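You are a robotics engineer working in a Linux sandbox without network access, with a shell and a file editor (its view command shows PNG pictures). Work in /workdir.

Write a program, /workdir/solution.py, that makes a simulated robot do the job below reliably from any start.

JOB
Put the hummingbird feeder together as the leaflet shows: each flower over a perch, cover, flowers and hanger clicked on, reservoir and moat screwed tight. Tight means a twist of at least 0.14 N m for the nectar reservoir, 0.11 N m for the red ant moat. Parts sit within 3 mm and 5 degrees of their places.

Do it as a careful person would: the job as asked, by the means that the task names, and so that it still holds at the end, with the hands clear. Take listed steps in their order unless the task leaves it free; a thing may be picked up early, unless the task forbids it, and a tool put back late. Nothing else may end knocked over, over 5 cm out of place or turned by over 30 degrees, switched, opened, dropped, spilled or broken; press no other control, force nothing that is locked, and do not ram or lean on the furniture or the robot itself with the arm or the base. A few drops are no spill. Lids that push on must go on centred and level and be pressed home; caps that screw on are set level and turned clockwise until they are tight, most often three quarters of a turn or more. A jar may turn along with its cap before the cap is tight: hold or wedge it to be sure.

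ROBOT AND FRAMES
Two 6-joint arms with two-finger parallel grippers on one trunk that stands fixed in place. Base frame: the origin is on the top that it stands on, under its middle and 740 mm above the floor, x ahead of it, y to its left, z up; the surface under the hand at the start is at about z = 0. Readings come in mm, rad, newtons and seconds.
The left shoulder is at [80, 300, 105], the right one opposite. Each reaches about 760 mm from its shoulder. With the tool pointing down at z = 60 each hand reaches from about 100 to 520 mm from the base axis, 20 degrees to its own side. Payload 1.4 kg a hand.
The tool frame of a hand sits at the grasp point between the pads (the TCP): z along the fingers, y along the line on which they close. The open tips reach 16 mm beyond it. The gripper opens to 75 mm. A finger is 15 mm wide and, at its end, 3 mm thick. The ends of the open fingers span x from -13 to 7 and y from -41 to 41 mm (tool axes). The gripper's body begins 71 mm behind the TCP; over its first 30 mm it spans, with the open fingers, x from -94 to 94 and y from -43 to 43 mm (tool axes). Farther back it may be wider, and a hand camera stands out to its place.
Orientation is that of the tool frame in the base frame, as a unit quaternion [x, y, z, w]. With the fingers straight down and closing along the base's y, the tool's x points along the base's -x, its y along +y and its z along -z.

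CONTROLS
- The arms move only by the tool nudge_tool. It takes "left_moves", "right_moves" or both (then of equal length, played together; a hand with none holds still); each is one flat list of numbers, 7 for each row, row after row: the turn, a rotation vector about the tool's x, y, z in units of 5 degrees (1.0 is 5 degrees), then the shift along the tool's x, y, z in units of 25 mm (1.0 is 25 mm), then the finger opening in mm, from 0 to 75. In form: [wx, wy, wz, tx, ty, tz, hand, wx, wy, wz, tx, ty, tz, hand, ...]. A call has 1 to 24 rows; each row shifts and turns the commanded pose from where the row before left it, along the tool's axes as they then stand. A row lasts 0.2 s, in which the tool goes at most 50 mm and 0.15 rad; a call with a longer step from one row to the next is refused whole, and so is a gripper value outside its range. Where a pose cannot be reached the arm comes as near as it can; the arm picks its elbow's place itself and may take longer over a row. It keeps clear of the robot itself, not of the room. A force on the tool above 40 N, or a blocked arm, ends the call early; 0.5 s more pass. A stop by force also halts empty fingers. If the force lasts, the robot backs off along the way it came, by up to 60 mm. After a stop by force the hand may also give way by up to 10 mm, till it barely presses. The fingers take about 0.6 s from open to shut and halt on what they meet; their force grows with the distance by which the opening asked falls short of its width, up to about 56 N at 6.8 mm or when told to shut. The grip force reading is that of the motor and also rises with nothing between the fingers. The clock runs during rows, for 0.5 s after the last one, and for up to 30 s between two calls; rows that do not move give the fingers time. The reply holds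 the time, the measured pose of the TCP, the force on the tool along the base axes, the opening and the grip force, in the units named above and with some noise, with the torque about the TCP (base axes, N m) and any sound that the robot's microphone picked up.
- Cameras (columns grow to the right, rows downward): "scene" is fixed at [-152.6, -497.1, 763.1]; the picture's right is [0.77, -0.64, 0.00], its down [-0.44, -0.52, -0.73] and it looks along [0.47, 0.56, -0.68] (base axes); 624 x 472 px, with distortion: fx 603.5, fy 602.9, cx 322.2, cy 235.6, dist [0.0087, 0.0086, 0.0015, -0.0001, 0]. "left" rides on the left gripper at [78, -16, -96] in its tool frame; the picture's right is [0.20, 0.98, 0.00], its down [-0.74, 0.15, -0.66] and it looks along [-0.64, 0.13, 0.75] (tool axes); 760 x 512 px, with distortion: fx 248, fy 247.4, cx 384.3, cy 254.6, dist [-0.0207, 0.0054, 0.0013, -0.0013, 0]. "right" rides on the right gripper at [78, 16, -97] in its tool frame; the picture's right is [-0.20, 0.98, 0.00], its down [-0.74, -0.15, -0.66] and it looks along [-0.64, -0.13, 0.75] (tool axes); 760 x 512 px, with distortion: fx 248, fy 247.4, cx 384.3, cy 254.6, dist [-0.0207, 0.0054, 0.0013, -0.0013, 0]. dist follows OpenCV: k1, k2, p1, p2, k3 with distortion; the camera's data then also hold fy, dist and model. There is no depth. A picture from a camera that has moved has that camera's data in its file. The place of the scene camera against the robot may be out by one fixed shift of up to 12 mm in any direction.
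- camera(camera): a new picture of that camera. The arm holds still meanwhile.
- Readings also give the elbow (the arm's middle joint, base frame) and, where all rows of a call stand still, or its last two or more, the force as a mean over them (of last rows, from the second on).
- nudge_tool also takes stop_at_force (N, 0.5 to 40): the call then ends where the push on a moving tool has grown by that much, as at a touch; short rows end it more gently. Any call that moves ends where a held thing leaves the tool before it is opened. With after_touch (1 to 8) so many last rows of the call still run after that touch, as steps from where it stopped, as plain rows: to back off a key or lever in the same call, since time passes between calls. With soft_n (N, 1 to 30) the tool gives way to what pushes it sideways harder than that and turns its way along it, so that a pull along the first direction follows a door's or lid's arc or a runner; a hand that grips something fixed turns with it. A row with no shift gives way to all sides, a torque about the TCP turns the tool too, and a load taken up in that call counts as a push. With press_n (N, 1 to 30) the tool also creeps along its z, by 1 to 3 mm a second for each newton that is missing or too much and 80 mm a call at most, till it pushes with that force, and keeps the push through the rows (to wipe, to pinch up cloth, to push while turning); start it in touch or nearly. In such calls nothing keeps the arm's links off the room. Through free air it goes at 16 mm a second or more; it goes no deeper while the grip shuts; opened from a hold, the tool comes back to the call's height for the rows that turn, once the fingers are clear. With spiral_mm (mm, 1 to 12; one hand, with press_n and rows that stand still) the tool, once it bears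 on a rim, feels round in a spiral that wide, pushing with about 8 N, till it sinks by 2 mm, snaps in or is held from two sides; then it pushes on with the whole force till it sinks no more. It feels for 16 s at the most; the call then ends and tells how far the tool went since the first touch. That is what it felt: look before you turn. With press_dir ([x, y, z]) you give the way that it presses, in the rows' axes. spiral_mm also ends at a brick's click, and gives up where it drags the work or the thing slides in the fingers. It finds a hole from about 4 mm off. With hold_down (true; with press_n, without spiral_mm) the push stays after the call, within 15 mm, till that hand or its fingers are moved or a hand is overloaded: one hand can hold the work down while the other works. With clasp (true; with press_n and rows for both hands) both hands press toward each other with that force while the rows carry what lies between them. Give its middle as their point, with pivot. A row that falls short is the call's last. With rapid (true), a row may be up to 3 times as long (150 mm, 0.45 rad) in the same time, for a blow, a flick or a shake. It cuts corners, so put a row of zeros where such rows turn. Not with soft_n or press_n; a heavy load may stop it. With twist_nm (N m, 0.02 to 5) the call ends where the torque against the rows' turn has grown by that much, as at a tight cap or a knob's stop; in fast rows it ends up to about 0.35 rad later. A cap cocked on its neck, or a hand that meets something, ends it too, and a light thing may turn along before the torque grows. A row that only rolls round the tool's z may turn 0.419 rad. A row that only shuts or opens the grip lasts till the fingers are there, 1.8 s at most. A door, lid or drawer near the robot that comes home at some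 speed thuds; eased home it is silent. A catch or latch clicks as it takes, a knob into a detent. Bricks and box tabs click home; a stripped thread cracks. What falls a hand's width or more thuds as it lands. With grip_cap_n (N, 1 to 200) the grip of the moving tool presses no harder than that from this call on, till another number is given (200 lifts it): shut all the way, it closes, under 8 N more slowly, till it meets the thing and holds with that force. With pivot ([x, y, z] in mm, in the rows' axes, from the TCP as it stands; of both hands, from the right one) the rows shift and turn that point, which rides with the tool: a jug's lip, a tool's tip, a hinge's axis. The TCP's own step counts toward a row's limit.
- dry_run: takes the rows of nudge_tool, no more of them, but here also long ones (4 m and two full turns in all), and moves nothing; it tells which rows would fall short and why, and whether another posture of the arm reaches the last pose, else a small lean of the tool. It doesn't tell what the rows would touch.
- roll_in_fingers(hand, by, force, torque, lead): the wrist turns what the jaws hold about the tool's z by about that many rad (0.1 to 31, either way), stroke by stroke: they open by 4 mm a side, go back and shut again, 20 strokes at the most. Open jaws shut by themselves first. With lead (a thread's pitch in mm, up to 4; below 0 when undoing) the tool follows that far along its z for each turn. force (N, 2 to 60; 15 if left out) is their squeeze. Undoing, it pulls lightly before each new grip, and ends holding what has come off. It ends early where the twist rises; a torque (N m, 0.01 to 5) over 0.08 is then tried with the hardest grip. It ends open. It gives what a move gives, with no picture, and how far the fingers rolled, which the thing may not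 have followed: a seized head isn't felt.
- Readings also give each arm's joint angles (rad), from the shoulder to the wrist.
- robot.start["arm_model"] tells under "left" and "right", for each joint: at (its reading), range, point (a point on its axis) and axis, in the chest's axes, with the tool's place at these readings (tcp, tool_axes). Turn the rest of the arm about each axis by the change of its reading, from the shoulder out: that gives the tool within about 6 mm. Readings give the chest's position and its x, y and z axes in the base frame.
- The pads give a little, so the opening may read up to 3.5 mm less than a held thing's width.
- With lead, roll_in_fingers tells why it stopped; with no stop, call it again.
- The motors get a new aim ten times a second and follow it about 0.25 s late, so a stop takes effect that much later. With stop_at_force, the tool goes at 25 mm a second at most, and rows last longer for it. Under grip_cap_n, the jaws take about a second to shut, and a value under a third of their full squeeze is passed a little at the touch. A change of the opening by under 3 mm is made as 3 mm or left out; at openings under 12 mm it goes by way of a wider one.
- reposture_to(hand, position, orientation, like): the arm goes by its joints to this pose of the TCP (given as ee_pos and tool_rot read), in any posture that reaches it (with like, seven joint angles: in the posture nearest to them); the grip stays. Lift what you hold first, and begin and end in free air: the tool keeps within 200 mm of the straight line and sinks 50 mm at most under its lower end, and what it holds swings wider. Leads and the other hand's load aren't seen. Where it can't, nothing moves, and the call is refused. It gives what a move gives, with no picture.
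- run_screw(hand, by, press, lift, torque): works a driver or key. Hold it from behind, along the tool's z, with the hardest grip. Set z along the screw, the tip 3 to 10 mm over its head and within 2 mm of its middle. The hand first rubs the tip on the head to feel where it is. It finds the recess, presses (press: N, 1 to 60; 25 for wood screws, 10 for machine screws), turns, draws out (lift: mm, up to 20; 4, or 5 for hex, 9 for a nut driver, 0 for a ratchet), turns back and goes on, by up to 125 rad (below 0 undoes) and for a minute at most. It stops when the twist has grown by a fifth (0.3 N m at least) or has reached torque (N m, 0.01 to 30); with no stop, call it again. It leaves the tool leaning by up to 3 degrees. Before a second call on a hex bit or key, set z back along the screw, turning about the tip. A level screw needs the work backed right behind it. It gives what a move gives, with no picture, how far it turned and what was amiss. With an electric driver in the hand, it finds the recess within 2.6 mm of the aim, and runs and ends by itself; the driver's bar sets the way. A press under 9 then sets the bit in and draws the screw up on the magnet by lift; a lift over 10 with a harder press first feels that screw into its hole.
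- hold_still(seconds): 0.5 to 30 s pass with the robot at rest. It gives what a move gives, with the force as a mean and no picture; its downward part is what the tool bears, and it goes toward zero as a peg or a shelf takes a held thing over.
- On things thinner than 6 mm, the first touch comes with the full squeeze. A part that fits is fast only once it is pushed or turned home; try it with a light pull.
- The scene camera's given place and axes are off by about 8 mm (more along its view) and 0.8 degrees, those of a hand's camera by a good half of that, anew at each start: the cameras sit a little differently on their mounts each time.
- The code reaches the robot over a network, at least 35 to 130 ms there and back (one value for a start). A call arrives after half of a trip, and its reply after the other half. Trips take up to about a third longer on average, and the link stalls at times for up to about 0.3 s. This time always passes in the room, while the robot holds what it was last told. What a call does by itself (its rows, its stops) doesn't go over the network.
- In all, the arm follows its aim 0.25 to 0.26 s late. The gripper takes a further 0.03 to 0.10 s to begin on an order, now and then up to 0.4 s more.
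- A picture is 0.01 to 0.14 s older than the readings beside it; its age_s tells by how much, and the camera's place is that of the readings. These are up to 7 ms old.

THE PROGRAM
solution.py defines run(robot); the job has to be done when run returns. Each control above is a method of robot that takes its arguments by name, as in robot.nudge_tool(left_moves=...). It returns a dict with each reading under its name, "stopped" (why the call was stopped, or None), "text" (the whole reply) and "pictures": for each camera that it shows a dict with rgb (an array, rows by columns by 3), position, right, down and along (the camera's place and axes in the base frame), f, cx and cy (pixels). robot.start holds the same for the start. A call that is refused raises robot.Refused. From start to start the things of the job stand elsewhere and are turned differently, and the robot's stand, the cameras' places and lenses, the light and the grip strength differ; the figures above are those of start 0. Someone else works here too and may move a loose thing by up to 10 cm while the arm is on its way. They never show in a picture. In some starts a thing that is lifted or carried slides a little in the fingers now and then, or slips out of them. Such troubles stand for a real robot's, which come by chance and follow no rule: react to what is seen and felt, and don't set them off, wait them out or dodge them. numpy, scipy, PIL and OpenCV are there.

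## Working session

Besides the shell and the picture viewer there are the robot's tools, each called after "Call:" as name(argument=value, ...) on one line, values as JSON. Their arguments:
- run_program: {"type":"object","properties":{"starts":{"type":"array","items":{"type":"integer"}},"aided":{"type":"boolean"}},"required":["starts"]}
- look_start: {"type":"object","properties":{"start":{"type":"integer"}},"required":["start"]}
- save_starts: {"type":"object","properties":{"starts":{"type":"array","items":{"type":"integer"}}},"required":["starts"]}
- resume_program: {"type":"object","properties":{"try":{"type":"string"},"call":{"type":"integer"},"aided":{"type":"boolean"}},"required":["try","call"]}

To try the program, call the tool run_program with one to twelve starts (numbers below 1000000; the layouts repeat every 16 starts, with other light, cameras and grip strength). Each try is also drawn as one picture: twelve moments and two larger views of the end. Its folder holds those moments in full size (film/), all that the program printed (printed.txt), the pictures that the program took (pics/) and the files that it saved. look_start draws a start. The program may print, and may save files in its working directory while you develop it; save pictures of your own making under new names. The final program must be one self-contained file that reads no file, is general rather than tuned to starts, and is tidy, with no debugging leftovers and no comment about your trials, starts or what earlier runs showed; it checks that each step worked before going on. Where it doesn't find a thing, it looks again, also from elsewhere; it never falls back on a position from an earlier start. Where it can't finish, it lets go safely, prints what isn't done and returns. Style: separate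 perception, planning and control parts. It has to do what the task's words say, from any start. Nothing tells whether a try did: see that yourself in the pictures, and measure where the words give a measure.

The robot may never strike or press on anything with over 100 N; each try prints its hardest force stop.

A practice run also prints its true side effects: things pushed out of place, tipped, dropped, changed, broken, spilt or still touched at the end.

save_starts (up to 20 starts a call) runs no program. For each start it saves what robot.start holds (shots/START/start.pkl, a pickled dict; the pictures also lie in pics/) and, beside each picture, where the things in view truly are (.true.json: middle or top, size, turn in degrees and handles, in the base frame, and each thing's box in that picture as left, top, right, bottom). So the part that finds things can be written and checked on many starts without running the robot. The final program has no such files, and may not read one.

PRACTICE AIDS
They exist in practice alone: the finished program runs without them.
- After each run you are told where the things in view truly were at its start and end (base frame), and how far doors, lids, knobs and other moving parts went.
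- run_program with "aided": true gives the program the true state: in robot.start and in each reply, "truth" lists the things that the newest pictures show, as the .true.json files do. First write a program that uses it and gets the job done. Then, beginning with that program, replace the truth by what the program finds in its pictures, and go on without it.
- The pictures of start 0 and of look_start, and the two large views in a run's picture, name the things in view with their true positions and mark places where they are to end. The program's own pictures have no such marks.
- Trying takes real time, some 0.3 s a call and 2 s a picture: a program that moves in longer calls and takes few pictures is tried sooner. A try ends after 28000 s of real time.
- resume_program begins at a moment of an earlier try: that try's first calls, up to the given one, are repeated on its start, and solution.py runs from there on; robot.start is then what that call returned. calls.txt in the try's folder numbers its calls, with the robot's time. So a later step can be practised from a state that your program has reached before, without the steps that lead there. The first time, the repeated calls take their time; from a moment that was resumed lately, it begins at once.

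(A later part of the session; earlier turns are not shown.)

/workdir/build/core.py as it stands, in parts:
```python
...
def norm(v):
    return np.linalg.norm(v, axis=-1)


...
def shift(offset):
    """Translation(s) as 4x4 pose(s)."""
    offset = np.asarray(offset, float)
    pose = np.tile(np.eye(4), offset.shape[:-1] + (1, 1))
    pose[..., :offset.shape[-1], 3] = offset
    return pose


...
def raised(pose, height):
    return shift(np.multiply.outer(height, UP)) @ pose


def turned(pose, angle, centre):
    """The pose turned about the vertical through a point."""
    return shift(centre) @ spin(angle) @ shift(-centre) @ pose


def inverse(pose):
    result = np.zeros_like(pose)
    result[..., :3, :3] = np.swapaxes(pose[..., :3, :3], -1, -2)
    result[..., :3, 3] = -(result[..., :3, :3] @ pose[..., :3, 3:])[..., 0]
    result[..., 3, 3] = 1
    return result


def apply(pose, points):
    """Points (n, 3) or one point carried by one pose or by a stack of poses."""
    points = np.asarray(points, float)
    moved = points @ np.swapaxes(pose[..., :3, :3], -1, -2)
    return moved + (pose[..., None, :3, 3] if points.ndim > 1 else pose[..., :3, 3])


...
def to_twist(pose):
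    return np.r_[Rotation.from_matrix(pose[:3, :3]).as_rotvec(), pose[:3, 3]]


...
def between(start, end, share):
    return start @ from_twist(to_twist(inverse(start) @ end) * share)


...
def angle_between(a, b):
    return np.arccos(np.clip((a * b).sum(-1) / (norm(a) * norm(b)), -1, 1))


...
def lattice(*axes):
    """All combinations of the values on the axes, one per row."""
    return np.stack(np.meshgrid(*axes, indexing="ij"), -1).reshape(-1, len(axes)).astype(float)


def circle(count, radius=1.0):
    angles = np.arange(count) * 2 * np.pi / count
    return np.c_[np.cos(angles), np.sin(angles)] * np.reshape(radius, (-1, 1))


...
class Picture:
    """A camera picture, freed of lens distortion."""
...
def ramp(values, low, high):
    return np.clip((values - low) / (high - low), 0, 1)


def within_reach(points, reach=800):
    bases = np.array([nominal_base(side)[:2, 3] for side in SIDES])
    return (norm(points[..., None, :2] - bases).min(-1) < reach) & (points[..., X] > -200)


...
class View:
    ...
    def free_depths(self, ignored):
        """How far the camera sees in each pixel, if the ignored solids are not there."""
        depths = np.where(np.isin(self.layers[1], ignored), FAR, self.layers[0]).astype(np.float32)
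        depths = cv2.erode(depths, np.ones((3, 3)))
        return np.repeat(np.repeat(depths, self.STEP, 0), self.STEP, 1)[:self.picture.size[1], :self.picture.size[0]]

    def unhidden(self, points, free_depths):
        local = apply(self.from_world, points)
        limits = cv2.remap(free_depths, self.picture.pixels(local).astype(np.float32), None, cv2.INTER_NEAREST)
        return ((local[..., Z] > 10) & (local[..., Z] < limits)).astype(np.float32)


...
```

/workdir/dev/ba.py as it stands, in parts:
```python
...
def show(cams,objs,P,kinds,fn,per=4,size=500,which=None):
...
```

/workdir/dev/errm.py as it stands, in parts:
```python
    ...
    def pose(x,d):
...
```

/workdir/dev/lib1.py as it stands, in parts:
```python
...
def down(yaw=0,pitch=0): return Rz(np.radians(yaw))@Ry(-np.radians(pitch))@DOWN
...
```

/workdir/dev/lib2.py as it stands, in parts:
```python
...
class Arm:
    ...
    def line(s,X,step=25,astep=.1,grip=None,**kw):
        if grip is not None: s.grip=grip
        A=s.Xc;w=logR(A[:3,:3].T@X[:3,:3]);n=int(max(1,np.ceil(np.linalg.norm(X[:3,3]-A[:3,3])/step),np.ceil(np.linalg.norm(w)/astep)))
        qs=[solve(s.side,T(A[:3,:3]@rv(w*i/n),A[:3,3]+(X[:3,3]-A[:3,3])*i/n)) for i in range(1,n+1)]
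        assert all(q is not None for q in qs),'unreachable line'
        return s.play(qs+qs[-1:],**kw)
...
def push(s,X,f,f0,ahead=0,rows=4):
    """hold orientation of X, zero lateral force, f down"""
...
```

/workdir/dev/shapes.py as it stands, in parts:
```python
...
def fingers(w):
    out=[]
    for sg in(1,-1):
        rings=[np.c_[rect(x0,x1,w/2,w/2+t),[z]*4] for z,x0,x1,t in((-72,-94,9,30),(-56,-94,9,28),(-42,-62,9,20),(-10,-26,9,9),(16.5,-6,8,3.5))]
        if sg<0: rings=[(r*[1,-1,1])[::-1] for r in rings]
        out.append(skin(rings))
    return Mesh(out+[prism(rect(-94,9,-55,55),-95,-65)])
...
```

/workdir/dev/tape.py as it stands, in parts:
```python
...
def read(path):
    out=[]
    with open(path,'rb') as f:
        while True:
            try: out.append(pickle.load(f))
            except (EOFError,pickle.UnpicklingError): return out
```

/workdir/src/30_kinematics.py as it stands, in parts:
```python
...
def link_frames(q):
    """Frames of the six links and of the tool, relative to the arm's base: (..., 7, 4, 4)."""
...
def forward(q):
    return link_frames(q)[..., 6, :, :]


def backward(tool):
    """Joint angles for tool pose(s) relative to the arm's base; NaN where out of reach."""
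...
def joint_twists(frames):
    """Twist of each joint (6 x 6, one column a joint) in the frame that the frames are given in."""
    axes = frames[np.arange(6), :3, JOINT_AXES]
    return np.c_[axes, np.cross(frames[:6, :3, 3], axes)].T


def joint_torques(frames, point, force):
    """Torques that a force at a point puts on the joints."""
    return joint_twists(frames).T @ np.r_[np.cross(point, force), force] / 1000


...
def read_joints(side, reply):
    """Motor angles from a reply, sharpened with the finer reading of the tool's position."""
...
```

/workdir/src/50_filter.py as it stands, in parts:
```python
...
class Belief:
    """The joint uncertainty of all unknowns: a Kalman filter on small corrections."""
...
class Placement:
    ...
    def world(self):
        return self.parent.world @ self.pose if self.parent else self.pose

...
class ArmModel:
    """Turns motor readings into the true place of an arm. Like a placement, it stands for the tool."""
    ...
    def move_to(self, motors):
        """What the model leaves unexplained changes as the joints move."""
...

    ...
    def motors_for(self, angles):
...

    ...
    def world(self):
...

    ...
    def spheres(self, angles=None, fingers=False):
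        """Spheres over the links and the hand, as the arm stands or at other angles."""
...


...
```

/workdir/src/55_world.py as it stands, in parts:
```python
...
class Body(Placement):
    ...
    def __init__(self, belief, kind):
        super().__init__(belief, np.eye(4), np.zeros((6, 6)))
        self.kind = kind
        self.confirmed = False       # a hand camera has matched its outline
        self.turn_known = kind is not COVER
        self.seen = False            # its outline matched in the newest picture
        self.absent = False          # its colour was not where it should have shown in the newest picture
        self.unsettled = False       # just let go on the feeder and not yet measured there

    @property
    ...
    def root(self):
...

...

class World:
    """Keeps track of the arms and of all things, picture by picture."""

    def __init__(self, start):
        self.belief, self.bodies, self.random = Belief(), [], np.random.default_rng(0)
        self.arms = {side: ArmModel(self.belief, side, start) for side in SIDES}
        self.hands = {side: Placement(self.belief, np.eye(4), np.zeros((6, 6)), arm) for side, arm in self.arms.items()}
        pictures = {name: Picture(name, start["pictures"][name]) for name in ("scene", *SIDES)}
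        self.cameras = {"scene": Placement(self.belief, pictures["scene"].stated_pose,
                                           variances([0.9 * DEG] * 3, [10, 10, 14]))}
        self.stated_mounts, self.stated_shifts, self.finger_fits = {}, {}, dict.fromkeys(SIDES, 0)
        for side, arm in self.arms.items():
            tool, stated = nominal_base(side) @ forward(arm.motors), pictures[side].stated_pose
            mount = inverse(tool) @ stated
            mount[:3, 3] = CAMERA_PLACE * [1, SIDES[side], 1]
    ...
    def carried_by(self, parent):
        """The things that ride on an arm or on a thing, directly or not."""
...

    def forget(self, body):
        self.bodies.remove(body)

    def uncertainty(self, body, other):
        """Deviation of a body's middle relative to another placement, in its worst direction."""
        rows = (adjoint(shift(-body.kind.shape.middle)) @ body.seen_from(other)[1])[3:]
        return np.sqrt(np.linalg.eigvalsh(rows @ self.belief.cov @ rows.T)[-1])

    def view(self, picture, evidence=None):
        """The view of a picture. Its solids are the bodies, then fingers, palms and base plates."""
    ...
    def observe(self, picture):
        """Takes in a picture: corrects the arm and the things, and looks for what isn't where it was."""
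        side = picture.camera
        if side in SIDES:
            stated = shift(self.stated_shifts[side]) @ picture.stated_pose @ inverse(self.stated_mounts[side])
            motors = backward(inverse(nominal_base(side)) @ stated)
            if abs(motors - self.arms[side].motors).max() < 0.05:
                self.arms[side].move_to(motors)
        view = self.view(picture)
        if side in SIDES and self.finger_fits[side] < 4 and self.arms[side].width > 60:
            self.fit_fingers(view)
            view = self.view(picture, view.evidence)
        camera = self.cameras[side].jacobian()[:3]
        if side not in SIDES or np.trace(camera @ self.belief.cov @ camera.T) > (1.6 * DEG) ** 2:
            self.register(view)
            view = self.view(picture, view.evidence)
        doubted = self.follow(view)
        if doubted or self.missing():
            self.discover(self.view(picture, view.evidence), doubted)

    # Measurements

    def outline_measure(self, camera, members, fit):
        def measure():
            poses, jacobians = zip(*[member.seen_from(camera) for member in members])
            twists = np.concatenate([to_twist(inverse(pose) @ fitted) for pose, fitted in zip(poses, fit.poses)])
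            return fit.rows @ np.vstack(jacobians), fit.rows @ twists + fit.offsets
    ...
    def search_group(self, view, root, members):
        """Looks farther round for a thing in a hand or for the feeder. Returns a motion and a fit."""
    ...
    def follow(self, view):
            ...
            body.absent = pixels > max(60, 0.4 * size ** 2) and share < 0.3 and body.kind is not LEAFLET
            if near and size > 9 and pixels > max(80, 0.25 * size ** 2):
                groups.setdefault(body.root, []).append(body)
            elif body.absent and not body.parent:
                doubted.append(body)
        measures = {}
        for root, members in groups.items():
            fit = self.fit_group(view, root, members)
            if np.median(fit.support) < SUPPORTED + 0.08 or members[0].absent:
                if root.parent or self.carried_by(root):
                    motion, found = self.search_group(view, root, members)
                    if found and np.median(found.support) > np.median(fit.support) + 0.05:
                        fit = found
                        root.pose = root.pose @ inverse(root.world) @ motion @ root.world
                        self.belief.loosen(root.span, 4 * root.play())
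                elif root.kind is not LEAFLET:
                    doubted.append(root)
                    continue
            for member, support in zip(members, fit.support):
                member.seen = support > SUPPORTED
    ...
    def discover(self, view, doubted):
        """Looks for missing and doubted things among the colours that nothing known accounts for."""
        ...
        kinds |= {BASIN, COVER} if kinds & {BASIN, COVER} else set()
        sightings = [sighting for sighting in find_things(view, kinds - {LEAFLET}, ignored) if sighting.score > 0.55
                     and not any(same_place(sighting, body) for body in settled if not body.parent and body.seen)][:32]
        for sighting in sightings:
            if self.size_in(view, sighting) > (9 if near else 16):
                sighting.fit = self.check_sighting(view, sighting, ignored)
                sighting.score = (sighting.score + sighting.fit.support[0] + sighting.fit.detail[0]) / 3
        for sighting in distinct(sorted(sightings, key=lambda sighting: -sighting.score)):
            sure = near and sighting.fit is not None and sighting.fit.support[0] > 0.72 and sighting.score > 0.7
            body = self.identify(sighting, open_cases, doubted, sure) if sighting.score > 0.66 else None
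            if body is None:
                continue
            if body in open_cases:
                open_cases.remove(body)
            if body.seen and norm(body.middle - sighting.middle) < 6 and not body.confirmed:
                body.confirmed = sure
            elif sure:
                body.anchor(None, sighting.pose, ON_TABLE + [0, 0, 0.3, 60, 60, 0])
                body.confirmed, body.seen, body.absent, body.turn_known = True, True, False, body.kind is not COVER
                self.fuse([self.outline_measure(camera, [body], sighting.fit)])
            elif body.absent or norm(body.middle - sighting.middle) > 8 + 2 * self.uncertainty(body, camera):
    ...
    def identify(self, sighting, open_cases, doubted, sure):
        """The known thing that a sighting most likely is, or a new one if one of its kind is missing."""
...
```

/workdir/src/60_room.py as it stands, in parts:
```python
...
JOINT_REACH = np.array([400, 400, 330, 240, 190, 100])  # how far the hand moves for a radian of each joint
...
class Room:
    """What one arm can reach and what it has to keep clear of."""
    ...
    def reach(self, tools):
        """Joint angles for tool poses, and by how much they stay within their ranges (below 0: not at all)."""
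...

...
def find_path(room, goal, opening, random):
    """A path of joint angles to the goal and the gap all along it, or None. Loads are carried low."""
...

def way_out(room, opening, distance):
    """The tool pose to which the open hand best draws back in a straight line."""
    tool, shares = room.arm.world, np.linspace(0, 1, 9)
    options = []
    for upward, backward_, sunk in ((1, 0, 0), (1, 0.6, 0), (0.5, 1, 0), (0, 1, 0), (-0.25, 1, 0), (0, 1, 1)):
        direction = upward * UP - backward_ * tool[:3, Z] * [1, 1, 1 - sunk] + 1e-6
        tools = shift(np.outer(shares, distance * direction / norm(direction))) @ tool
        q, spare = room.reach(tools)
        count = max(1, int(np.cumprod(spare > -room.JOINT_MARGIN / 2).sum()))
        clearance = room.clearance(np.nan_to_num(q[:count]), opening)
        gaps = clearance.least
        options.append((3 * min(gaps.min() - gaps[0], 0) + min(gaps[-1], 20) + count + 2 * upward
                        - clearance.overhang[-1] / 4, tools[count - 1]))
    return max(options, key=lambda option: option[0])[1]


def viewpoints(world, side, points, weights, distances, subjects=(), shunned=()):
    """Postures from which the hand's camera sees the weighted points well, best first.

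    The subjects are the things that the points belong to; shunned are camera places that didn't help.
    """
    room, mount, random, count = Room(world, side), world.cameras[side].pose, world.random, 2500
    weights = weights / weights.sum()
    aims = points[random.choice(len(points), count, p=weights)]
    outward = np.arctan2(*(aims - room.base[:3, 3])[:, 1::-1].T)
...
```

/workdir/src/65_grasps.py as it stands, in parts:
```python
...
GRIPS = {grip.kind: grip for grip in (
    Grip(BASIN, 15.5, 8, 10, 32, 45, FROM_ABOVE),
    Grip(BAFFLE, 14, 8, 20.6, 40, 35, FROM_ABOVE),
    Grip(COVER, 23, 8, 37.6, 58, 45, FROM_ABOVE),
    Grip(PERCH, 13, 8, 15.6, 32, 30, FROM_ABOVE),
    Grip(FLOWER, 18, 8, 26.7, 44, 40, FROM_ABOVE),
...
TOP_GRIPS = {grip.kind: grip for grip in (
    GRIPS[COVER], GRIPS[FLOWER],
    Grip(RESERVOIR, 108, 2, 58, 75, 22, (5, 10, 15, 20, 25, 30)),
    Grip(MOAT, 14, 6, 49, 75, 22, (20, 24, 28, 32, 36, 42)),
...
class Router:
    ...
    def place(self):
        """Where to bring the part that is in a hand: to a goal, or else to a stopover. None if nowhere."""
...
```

```bash
cd /workdir && python3 - <<'E'
import re
p='src/55_world.py';s=open(p).read()
s=s.replace('''        self.unsettled = False       # just let go on the feeder and not yet measured there
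''','''        self.unsettled = False       # let go on the feeder and not yet measured there
        self.fast = False            # clicked on, pushed home or screwed tight
''')
s=s.replace('''class World:
    """Keeps track of the arms and of all things, picture by picture."""

    def __init__(self, start):
        self.belief, self.bodies, self.random = Belief(), [], np.random.default_rng(0)
        self.arms = {side: ArmModel(self.belief, side, start) for side in SIDES}
''','''class Floor:
    """The stretch of table that is known to have no wall on it, and where it is still worth searching."""

    def __init__(self, spheres):
        self.corners = np.zeros((0, 2))
        self.extend(spheres[:, :2], spheres[:, 3])
        places = lattice(np.arange(-60, 800, 40), np.arange(-960, 961, 40), [10])
        self.places = places[within_reach(places, 740)]
        self.interest = np.where(within_reach(self.places, 560), 1, 0.4)

    def extend(self, centres, radii):
        points = centres[:, None, :2] + np.multiply.outer(np.broadcast_to(radii, len(centres)), circle(8))
        hull = ConvexHull(np.r_[self.corners, points.reshape(-1, 2)])
        self.corners, self.sides = hull.points[hull.vertices], hull.equations

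    def beyond(self, points):
        return (points[..., :2] @ self.sides[:, :2].T + self.sides[:, 2]).max(-1)

    def searched(self, view):
        shown = view.unhidden(self.places[None], view.free_depths([]))[0]
        self.interest *= 1 - 0.85 * shown * ramp(-norm(self.places - view.eye), -560, -360)

    def suspect(self, place):
        self.interest += 5 * np.exp(-0.5 * (norm(self.places[:, :2] - place[:2]) / 80) ** 2)


class World:
    """Keeps track of the arms and of all things, picture by picture."""

    def __init__(self, start):
        self.belief, self.bodies, self.random = Belief(), [], np.random.default_rng(0)
        self.arms = {side: ArmModel(self.belief, side, start) for side in SIDES}
        self.floor = Floor(np.vstack([POLE_SPHERES[:2]] + [arm.spheres(fingers=True) for arm in self.arms.values()]))
        self.feeder = None  # the basin, once it stands at the work spot
        self.decoys = []    # things that were sighted but didn't bear a close look
''')
s=s.replace('''    def forget(self, body):
        self.bodies.remove(body)
''','''    def forget(self, body):
        self.bodies.remove(body)
        if body.confirmed:
            self.floor.suspect(body.middle)

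    def dismiss(self, body):
        self.forget(body)
        self.decoys.append(body)
''')
s=s.replace('''            self.discover(self.view(picture, view.evidence), doubted)

''','''            self.discover(self.view(picture, view.evidence), doubted)
        if side in SIDES:
            self.floor.searched(view)
        for body in self.bodies:
            if body.seen and body.confirmed and not body.parent:
                self.floor.extend(apply(body.world, body.kind.shape.vertices), 0 if body.kind is LEAFLET else 35)

''')
s=s.replace('''            if np.median(fit.support) < SUPPORTED + 0.08 or members[0].absent:
                if root.parent or self.carried_by(root):
                    motion, found = self.search_group(view, root, members)
                    if found and np.median(found.support) > np.median(fit.support) + 0.05:''','''            if np.median(fit.support) < SUPPORTED + 0.08 or any(member.absent for member in members):
                if root.parent or self.carried_by(root):
                    motion, found = self.search_group(view, root, members)
                    if found and found.support.mean() > fit.support.mean() + 0.05:''')
s=s.replace('''            sure = near and sighting.fit is not None and sighting.fit.support[0] > 0.72 and sighting.score > 0.7
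            body = self.identify(sighting, open_cases, doubted, sure) if sighting.score > 0.66 else None
            if body is None:
                continue
''','''            sure = (near and sighting.fit is not None and sighting.fit.support[0] > 0.72 and sighting.score > 0.7
                    and norm(sighting.middle - view.eye) < (480 if sighting.kind is HANGER else 700))
            decoy = any(body.kind is sighting.kind and norm(body.middle - sighting.middle) < 40 for body in self.decoys)
            if sighting.score < (0.8 if decoy else 0.66) or decoy and not sure:
                continue
            body = self.identify(sighting, open_cases, doubted, sure)
            if body is None:
                continue
''')
open(p,'w').write(s)

p='src/60_room.py';s=open(p).read()
a=s.index('def way_out');b=s.index('def viewpoints')
s=s[:a]+'''def way_out(room, tool, opening, distance):
    """The pose to which the open hand best draws back from a tool pose in a straight line."""
    shares, options = np.linspace(0, 1, 9), []
    for up, back, flat in ((1, 0, 0), (1, 0.6, 0), (0.5, 1, 0), (0, 1, 0), (-0.25, 1, 0), (0, 1, 1)):
        direction = up * UP - back * tool[:3, Z] * [1, 1, 1 - flat] + 1e-6
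        tools = shift(np.outer(shares, distance * direction / norm(direction))) @ tool
        q, spare = room.reach(tools)
        count = max(1, int(np.cumprod(spare > -room.JOINT_MARGIN / 2).sum()))
        clearance = room.clearance(np.nan_to_num(q[:count]), opening)
        gaps = clearance.least
        options.append((3 * min(gaps.min() - gaps[0], 0) + min(gaps[-1], 20) + count + 2 * up
                        - clearance.overhang[-1] / 4, tools[count - 1]))
    return max(options, key=lambda option: option[0])[1]


'''+s[b:]
open(p,'w').write(s)

p='src/65_grasps.py';s=open(p).read()
s=s.replace("    GRIPS[COVER], GRIPS[FLOWER],\n","    GRIPS[COVER], GRIPS[PERCH], GRIPS[FLOWER],\n")
open(p,'w').write(s)
E
cat > src/70_control.py <<'E'
# ======================================================================================
# Control
# ======================================================================================

ROW_TIME, MOST_ROWS = 0.2, 24
ROW_UNITS = np.array([5 * DEG] * 3 + [25] * 3)
FRICTION = np.array([0.07, 0.1, 0.13, 0.37, 0.38, 0.35]) * DEG   # how far each joint stops short of its aim
DEADBAND = np.array([0.015, 0.015, 0.02, 0.08, 0.08, 0.08]) * DEG
STIFFNESS = np.array([350, 350, 350, 11, 11, 11])                # of the motors, in N m a radian


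class Setback(Exception):
    """Something didn't go as planned. The job goes on from what the cameras then show."""


def timed(path, speeds):
    """Runs of joint angles, one for each row of a call, that go along a path no faster than the speeds."""
    tools = forward(path)
    shifts, turns = np.diff(tools[:, :3, 3], axis=0), np.diff(tools[:, :3, :3], axis=0).reshape(-1, 9)
    lengths = np.maximum(norm(shifts), 265 * norm(turns)) + 1e-6
    stations, legs = np.r_[0, np.cumsum(lengths)], np.diff(path, axis=0) * JOINT_REACH + 1e-9
    limits = np.r_[15, speeds[1:-1] * np.cos(angle_between(legs[:-1], legs[1:])).clip(0.3), 15]
    speeds = np.sqrt(limits ** 2 + 2 * 300 * abs(stations[:, None] - stations)).min(1)
    times = np.r_[0, np.cumsum(2 * lengths / (speeds[:-1] + speeds[1:]))]
    count = int(times[-1] / ROW_TIME) + 1
    if count > MOST_ROWS - 3:
        half = np.clip(np.searchsorted(times, times[-1] / 2), 1, len(path) - 2)
        return timed(path[:half + 1], limits[:half + 1]) + timed(path[half:], limits[half:])
    rows = np.array([np.interp(np.linspace(0, times[-1], count + 1), times, angles) for angles in path.T]).T
    rows[1:-1, 3:] += 0.75 * np.gradient(rows, axis=0)[1:-1, 3:]  # the wrist lags behind the other joints
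    return [rows[1:]]


class Rig:
    """The robot, with the world's models kept in step with its replies."""

    def __init__(self, robot):
        self.robot, self.world, self.reply, self.heard = robot, World(robot.start), robot.start, ""
        self.arms = {side: Arm(self, side) for side in SIDES}

    def nudge(self, side, rows, **options):
        try:
            self.reply = self.robot.nudge_tool(**{side + "_moves": np.ravel(rows).tolist()}, **options)
        except self.robot.Refused as reason:
            raise Setback(f"a move was refused: {reason}") from None
        self.heard += self.reply.get("heard") or ""
        for name, model in self.world.arms.items():
            model.move_to(read_joints(name, self.reply))
            model.width = self.reply[name + "_grip_width"]
        return self.reply["stopped"]

    def look(self, camera):
        self.world.observe(Picture(camera, self.robot.camera(camera=camera)["pictures"][camera]))


class Arm:
    """Drives one arm. Its poses and joint angles are true ones; the arm's model turns them into motor angles."""

    def __init__(self, rig, side):
        self.rig, self.world, self.side, self.model = rig, rig.world, side, rig.world.arms[side]
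        self.aim = self.model.motors  # the motor angles that it was last told
        self.opening = 75
        self.force = 0                # with which it bears down

    @property
    def tool(self):
        return self.model.world

    @property
    def held(self):
        return next((body for body in self.world.bodies if body.parent is self.model), None)

    def solve(self, tools):
        q = backward(inverse(self.model.base.world) @ tools)
        if not ((q > JOINT_LOW - 4 * DEG) & (q < JOINT_HIGH + 4 * DEG)).all():
            raise Setback(f"the {self.side} arm can't reach that far")
        return q

    # Rows

    def play(self, aims, **options):
        """Leads the commanded pose through these motor angles, and lets the arm come to rest."""
        aims = np.clip(aims, JOINT_LOW + 0.002, JOINT_HIGH - 0.002)
        tools, twists = forward(np.r_[[self.aim], aims]), []
        for start, end in zip(tools, tools[1:]):
            twist = to_twist(inverse(start) @ end)
            count = int(max(norm(twist[:3]) / 0.147, norm(twist[3:]) / 48)) + 1
            poses = [between(start, end, share) for share in np.linspace(0, 1, count + 1)]
            twists += [to_twist(inverse(a) @ b) for a, b in zip(poses, poses[1:])]
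        rows = np.c_[np.r_[twists, np.zeros((2, 6))] / ROW_UNITS, np.full(len(twists) + 2, self.opening)]
        for first in range(0, len(rows), MOST_ROWS):
            stopped = self.rig.nudge(self.side, rows[first:first + MOST_ROWS], **options)
            if stopped:
                self.aim, self.force = self.model.motors, 0
                self.check_hold()
                raise Setback(stopped)
        self.aim = aims[-1]
        self.check_hold()

    def check_hold(self):
        body = self.held
        if body and self.model.width < GRIPS[body.kind].width - 6:
            self.world.forget(body)
            raise Setback(f"the {body.kind.name} slipped out of the fingers")

    def despite_friction(self, path):
        """The aims that bring the joints through these angles."""
        aims, aim, reached = [], self.aim, self.model.motors
        for angles in path:
            motors = self.model.motors_for(angles)
            moving = abs(motors - reached) > DEADBAND
            aim = np.where(moving, motors + FRICTION * np.sign(motors - reached), aim)
            reached = np.where(moving, motors, reached)
            aims.append(aim)
        return np.array(aims)

    def rebase(self):
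        """In free air, the aim can only be as far from the readings as friction lets it be."""
        self.aim = self.model.motors + np.clip(self.aim - self.model.motors, -FRICTION, FRICTION)

    # Moves in free air

    def follow(self, path, speeds):
        for run in timed(path, np.broadcast_to(speeds, len(path))):
            self.play(self.despite_friction(run))
            short = norm((self.model.angles - run[-1]) * JOINT_REACH)
            self.rebase()
            if short > 20:
                raise Setback(f"the {self.side} arm fell {short:.0f} mm short")

    def travel(self, goal):
        """Goes to joint angles by a path that keeps clear of everything. Tells whether there is one."""
        opening = self.model.width if self.held else self.opening
        found = find_path(Room(self.world, self.side), goal, opening, self.world.random)
        if found:
            self.follow(found[0], np.clip(6 * found[1], 25, 220))
        return bool(found)

    def travel_to(self, tool):
        if not self.travel(self.solve(tool)):
            raise Setback(f"the {self.side} arm has no clear path")

    def glide(self, tool, speed=45):
        """Goes to a pose in a straight line."""
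        start = self.tool
        twist = to_twist(inverse(start) @ tool)
        shares = np.linspace(0, 1, int(max(100 * norm(twist[:3]), norm(twist[3:])) / 3) + 3)
        self.follow(self.solve(np.array([between(start, tool, share) for share in shares])), speed)

    def swing(self, angle, centre):
        """Goes round the vertical through a point."""
        angles = np.linspace(0, angle, int(abs(angle) / (3 * DEG)) + 3)
        self.follow(self.solve(turned(self.tool, angles, centre)), 170)

    def settle(self, tool, tolerance, point=(0, 0, 0)):
        """Brings a point of the tool frame to its place. The last bit is left to the three stiff joints."""
        for _ in range(5):
            angles, goal = self.model.angles, self.solve(tool)
            near = abs(goal - angles)[3:] < 0.35 * DEG
            if near.all() and norm(apply(tool, point) - apply(self.tool, point)) < tolerance:
                return
            goal[3:][near] = angles[3:][near]
            frames = self.model.base.world @ link_frames(goal)
            reached, twists = apply(frames[6], point), joint_twists(frames)[:, :3]
            lever = twists[3:] + np.cross(twists[:3].T, reached).T
            goal[:3] += lever.T @ np.linalg.solve(lever @ lever.T + 100 * np.eye(3), apply(tool, point) - reached)
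            self.play(self.despite_friction([goal]))
            self.rebase()

    def withdraw(self, distance=45):
        self.glide(way_out(Room(self.world, self.side), self.tool, self.opening, distance))

    # The fingers

    def close(self, grip):
        """Shuts the fingers. Tells whether they have the part between them."""
        self.opening = 0
        self.play([self.aim], grip_cap_n=grip.force)
        return -5 < self.model.width - grip.width < 4

    def open(self, opening):
        self.opening, self.force = opening, 0
        self.play([self.aim])
        self.rebase()

    # Moves in touch

    def ease(self, tool):
        """Lets the arm come to a near pose, or as near as what it touches allows."""
        goal, self.force = self.despite_friction([self.solve(tool)])[0], 0
        self.play(np.linspace(self.aim, goal, 4)[1:])

    def lower(self, tool):
        """Goes down to a pose and a little beyond, until it bears. Returns how high above the pose that is."""
        start = self.tool[Z, 3] - tool[Z, 3]
        for height in np.linspace(start, -3, int((start + 3) / 3.5) + 2)[1:]:
            self.ease(raised(tool, height))
            if self.tool[Z, 3] - tool[Z, 3] > height + 2.2:
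                break
        return self.tool[Z, 3] - tool[Z, 3]

    def torques(self, angles, point):
        """The joint torques for each newton with which a point of the tool frame is pushed down."""
        frames = self.model.base.world @ link_frames(angles)
        return joint_torques(frames, apply(frames[6], point), -UP)

    def loaded_tool(self, point):
        """Where the tool is, given that the joints bend under the push."""
        angles = self.model.angles
        return self.model.base.world @ forward(angles - self.model.compliance * self.torques(angles, point) * self.force)

    def bear(self, force, attitude, point, turn=0.0, lead=0.0):
        """Pushes straight down at a point of the tool frame, with the tool turned like a given pose.

        With a turn, the tool also goes round the vertical through the point and follows a thread down.
        """
        contact = apply(self.loaded_tool(point), point)
        start = shift(contact - apply(attitude, point)) @ attitude
        angles = np.linspace(0, turn, int(abs(turn) / (4.5 * DEG)) + 2)[1:]
        aims = [self.model.motors_for(q) + (self.model.compliance + 1 / STIFFNESS) * self.torques(q, point) * force
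                for q in self.solve(raised(turned(start, angles, contact), angles * lead / (2 * np.pi)))]
        self.play(aims if turn else np.linspace(self.aim, aims[0], 5)[[1, 2, 3, 4, 4]])
        self.force = force

    @property
    def twist(self):
        """The torque about the vertical on the tool."""
        return abs(self.rig.reply[self.side + "_wrist_torque"][Z])
E
grep -h "turn\|press" runs/02[0-6]_start0/printed.txt | cut -c1-150 | sed -n '1,400p' | awk 'NR%9==0' | head -50
```

```text
     T pressed feeder cover [242.0, 65.0, 35.0] yaw -2.0 tilt 0 [20.0, 49.0]
[296] r turn -29.4 p [244.1  68.6 191.1]  F [-1.7 -2.   1.5] M [-0.33 -0.01  0.09] w 48.2 16.6
[312] r turn 87.7 p [243.   71.2 188.9]  F [-2.4 -2.6 -1.6] M [ 0.03 -0.03 -0.05] w 64.1 0.5
[332] r turn -29.7 p [246.3  73.6 188.6]  F [-0.6 -1.9 -0.1] M [-0.23 -0.07  0.05] w 48.2 16.3
[348] r turn 87.7 p [238.9  64.2 187.9]  F [ 0.8 -1.   1.8] M [-0.01 -0.09 -0.03] w 64.4 0.4
[368] r turn -30.2 p [235.1  71.3 187.5]  F [0.2 2.5 5.4] M [-0.32 -0.13  0.08] w 49.6 16.5
[384] r turn 87.3 p [241.1  69.9 188.3]  F [-1.4 -3.3 -2.5] M [ 0.02 -0.02 -0.03] w 63.6 0.6
[422] r turn 94.3 p [242.3  81.3 194.1]  F [-2.  -3.2 -2.3] M [ 0.01 -0.03  0.03] w 66.4 0.2
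[470] r turn -94.0 p [230.3  83.7 190.1]  F [-0.6 -4.  -0.2] M [ 0.03 -0.08  0.17] w 47.9 15.1
```

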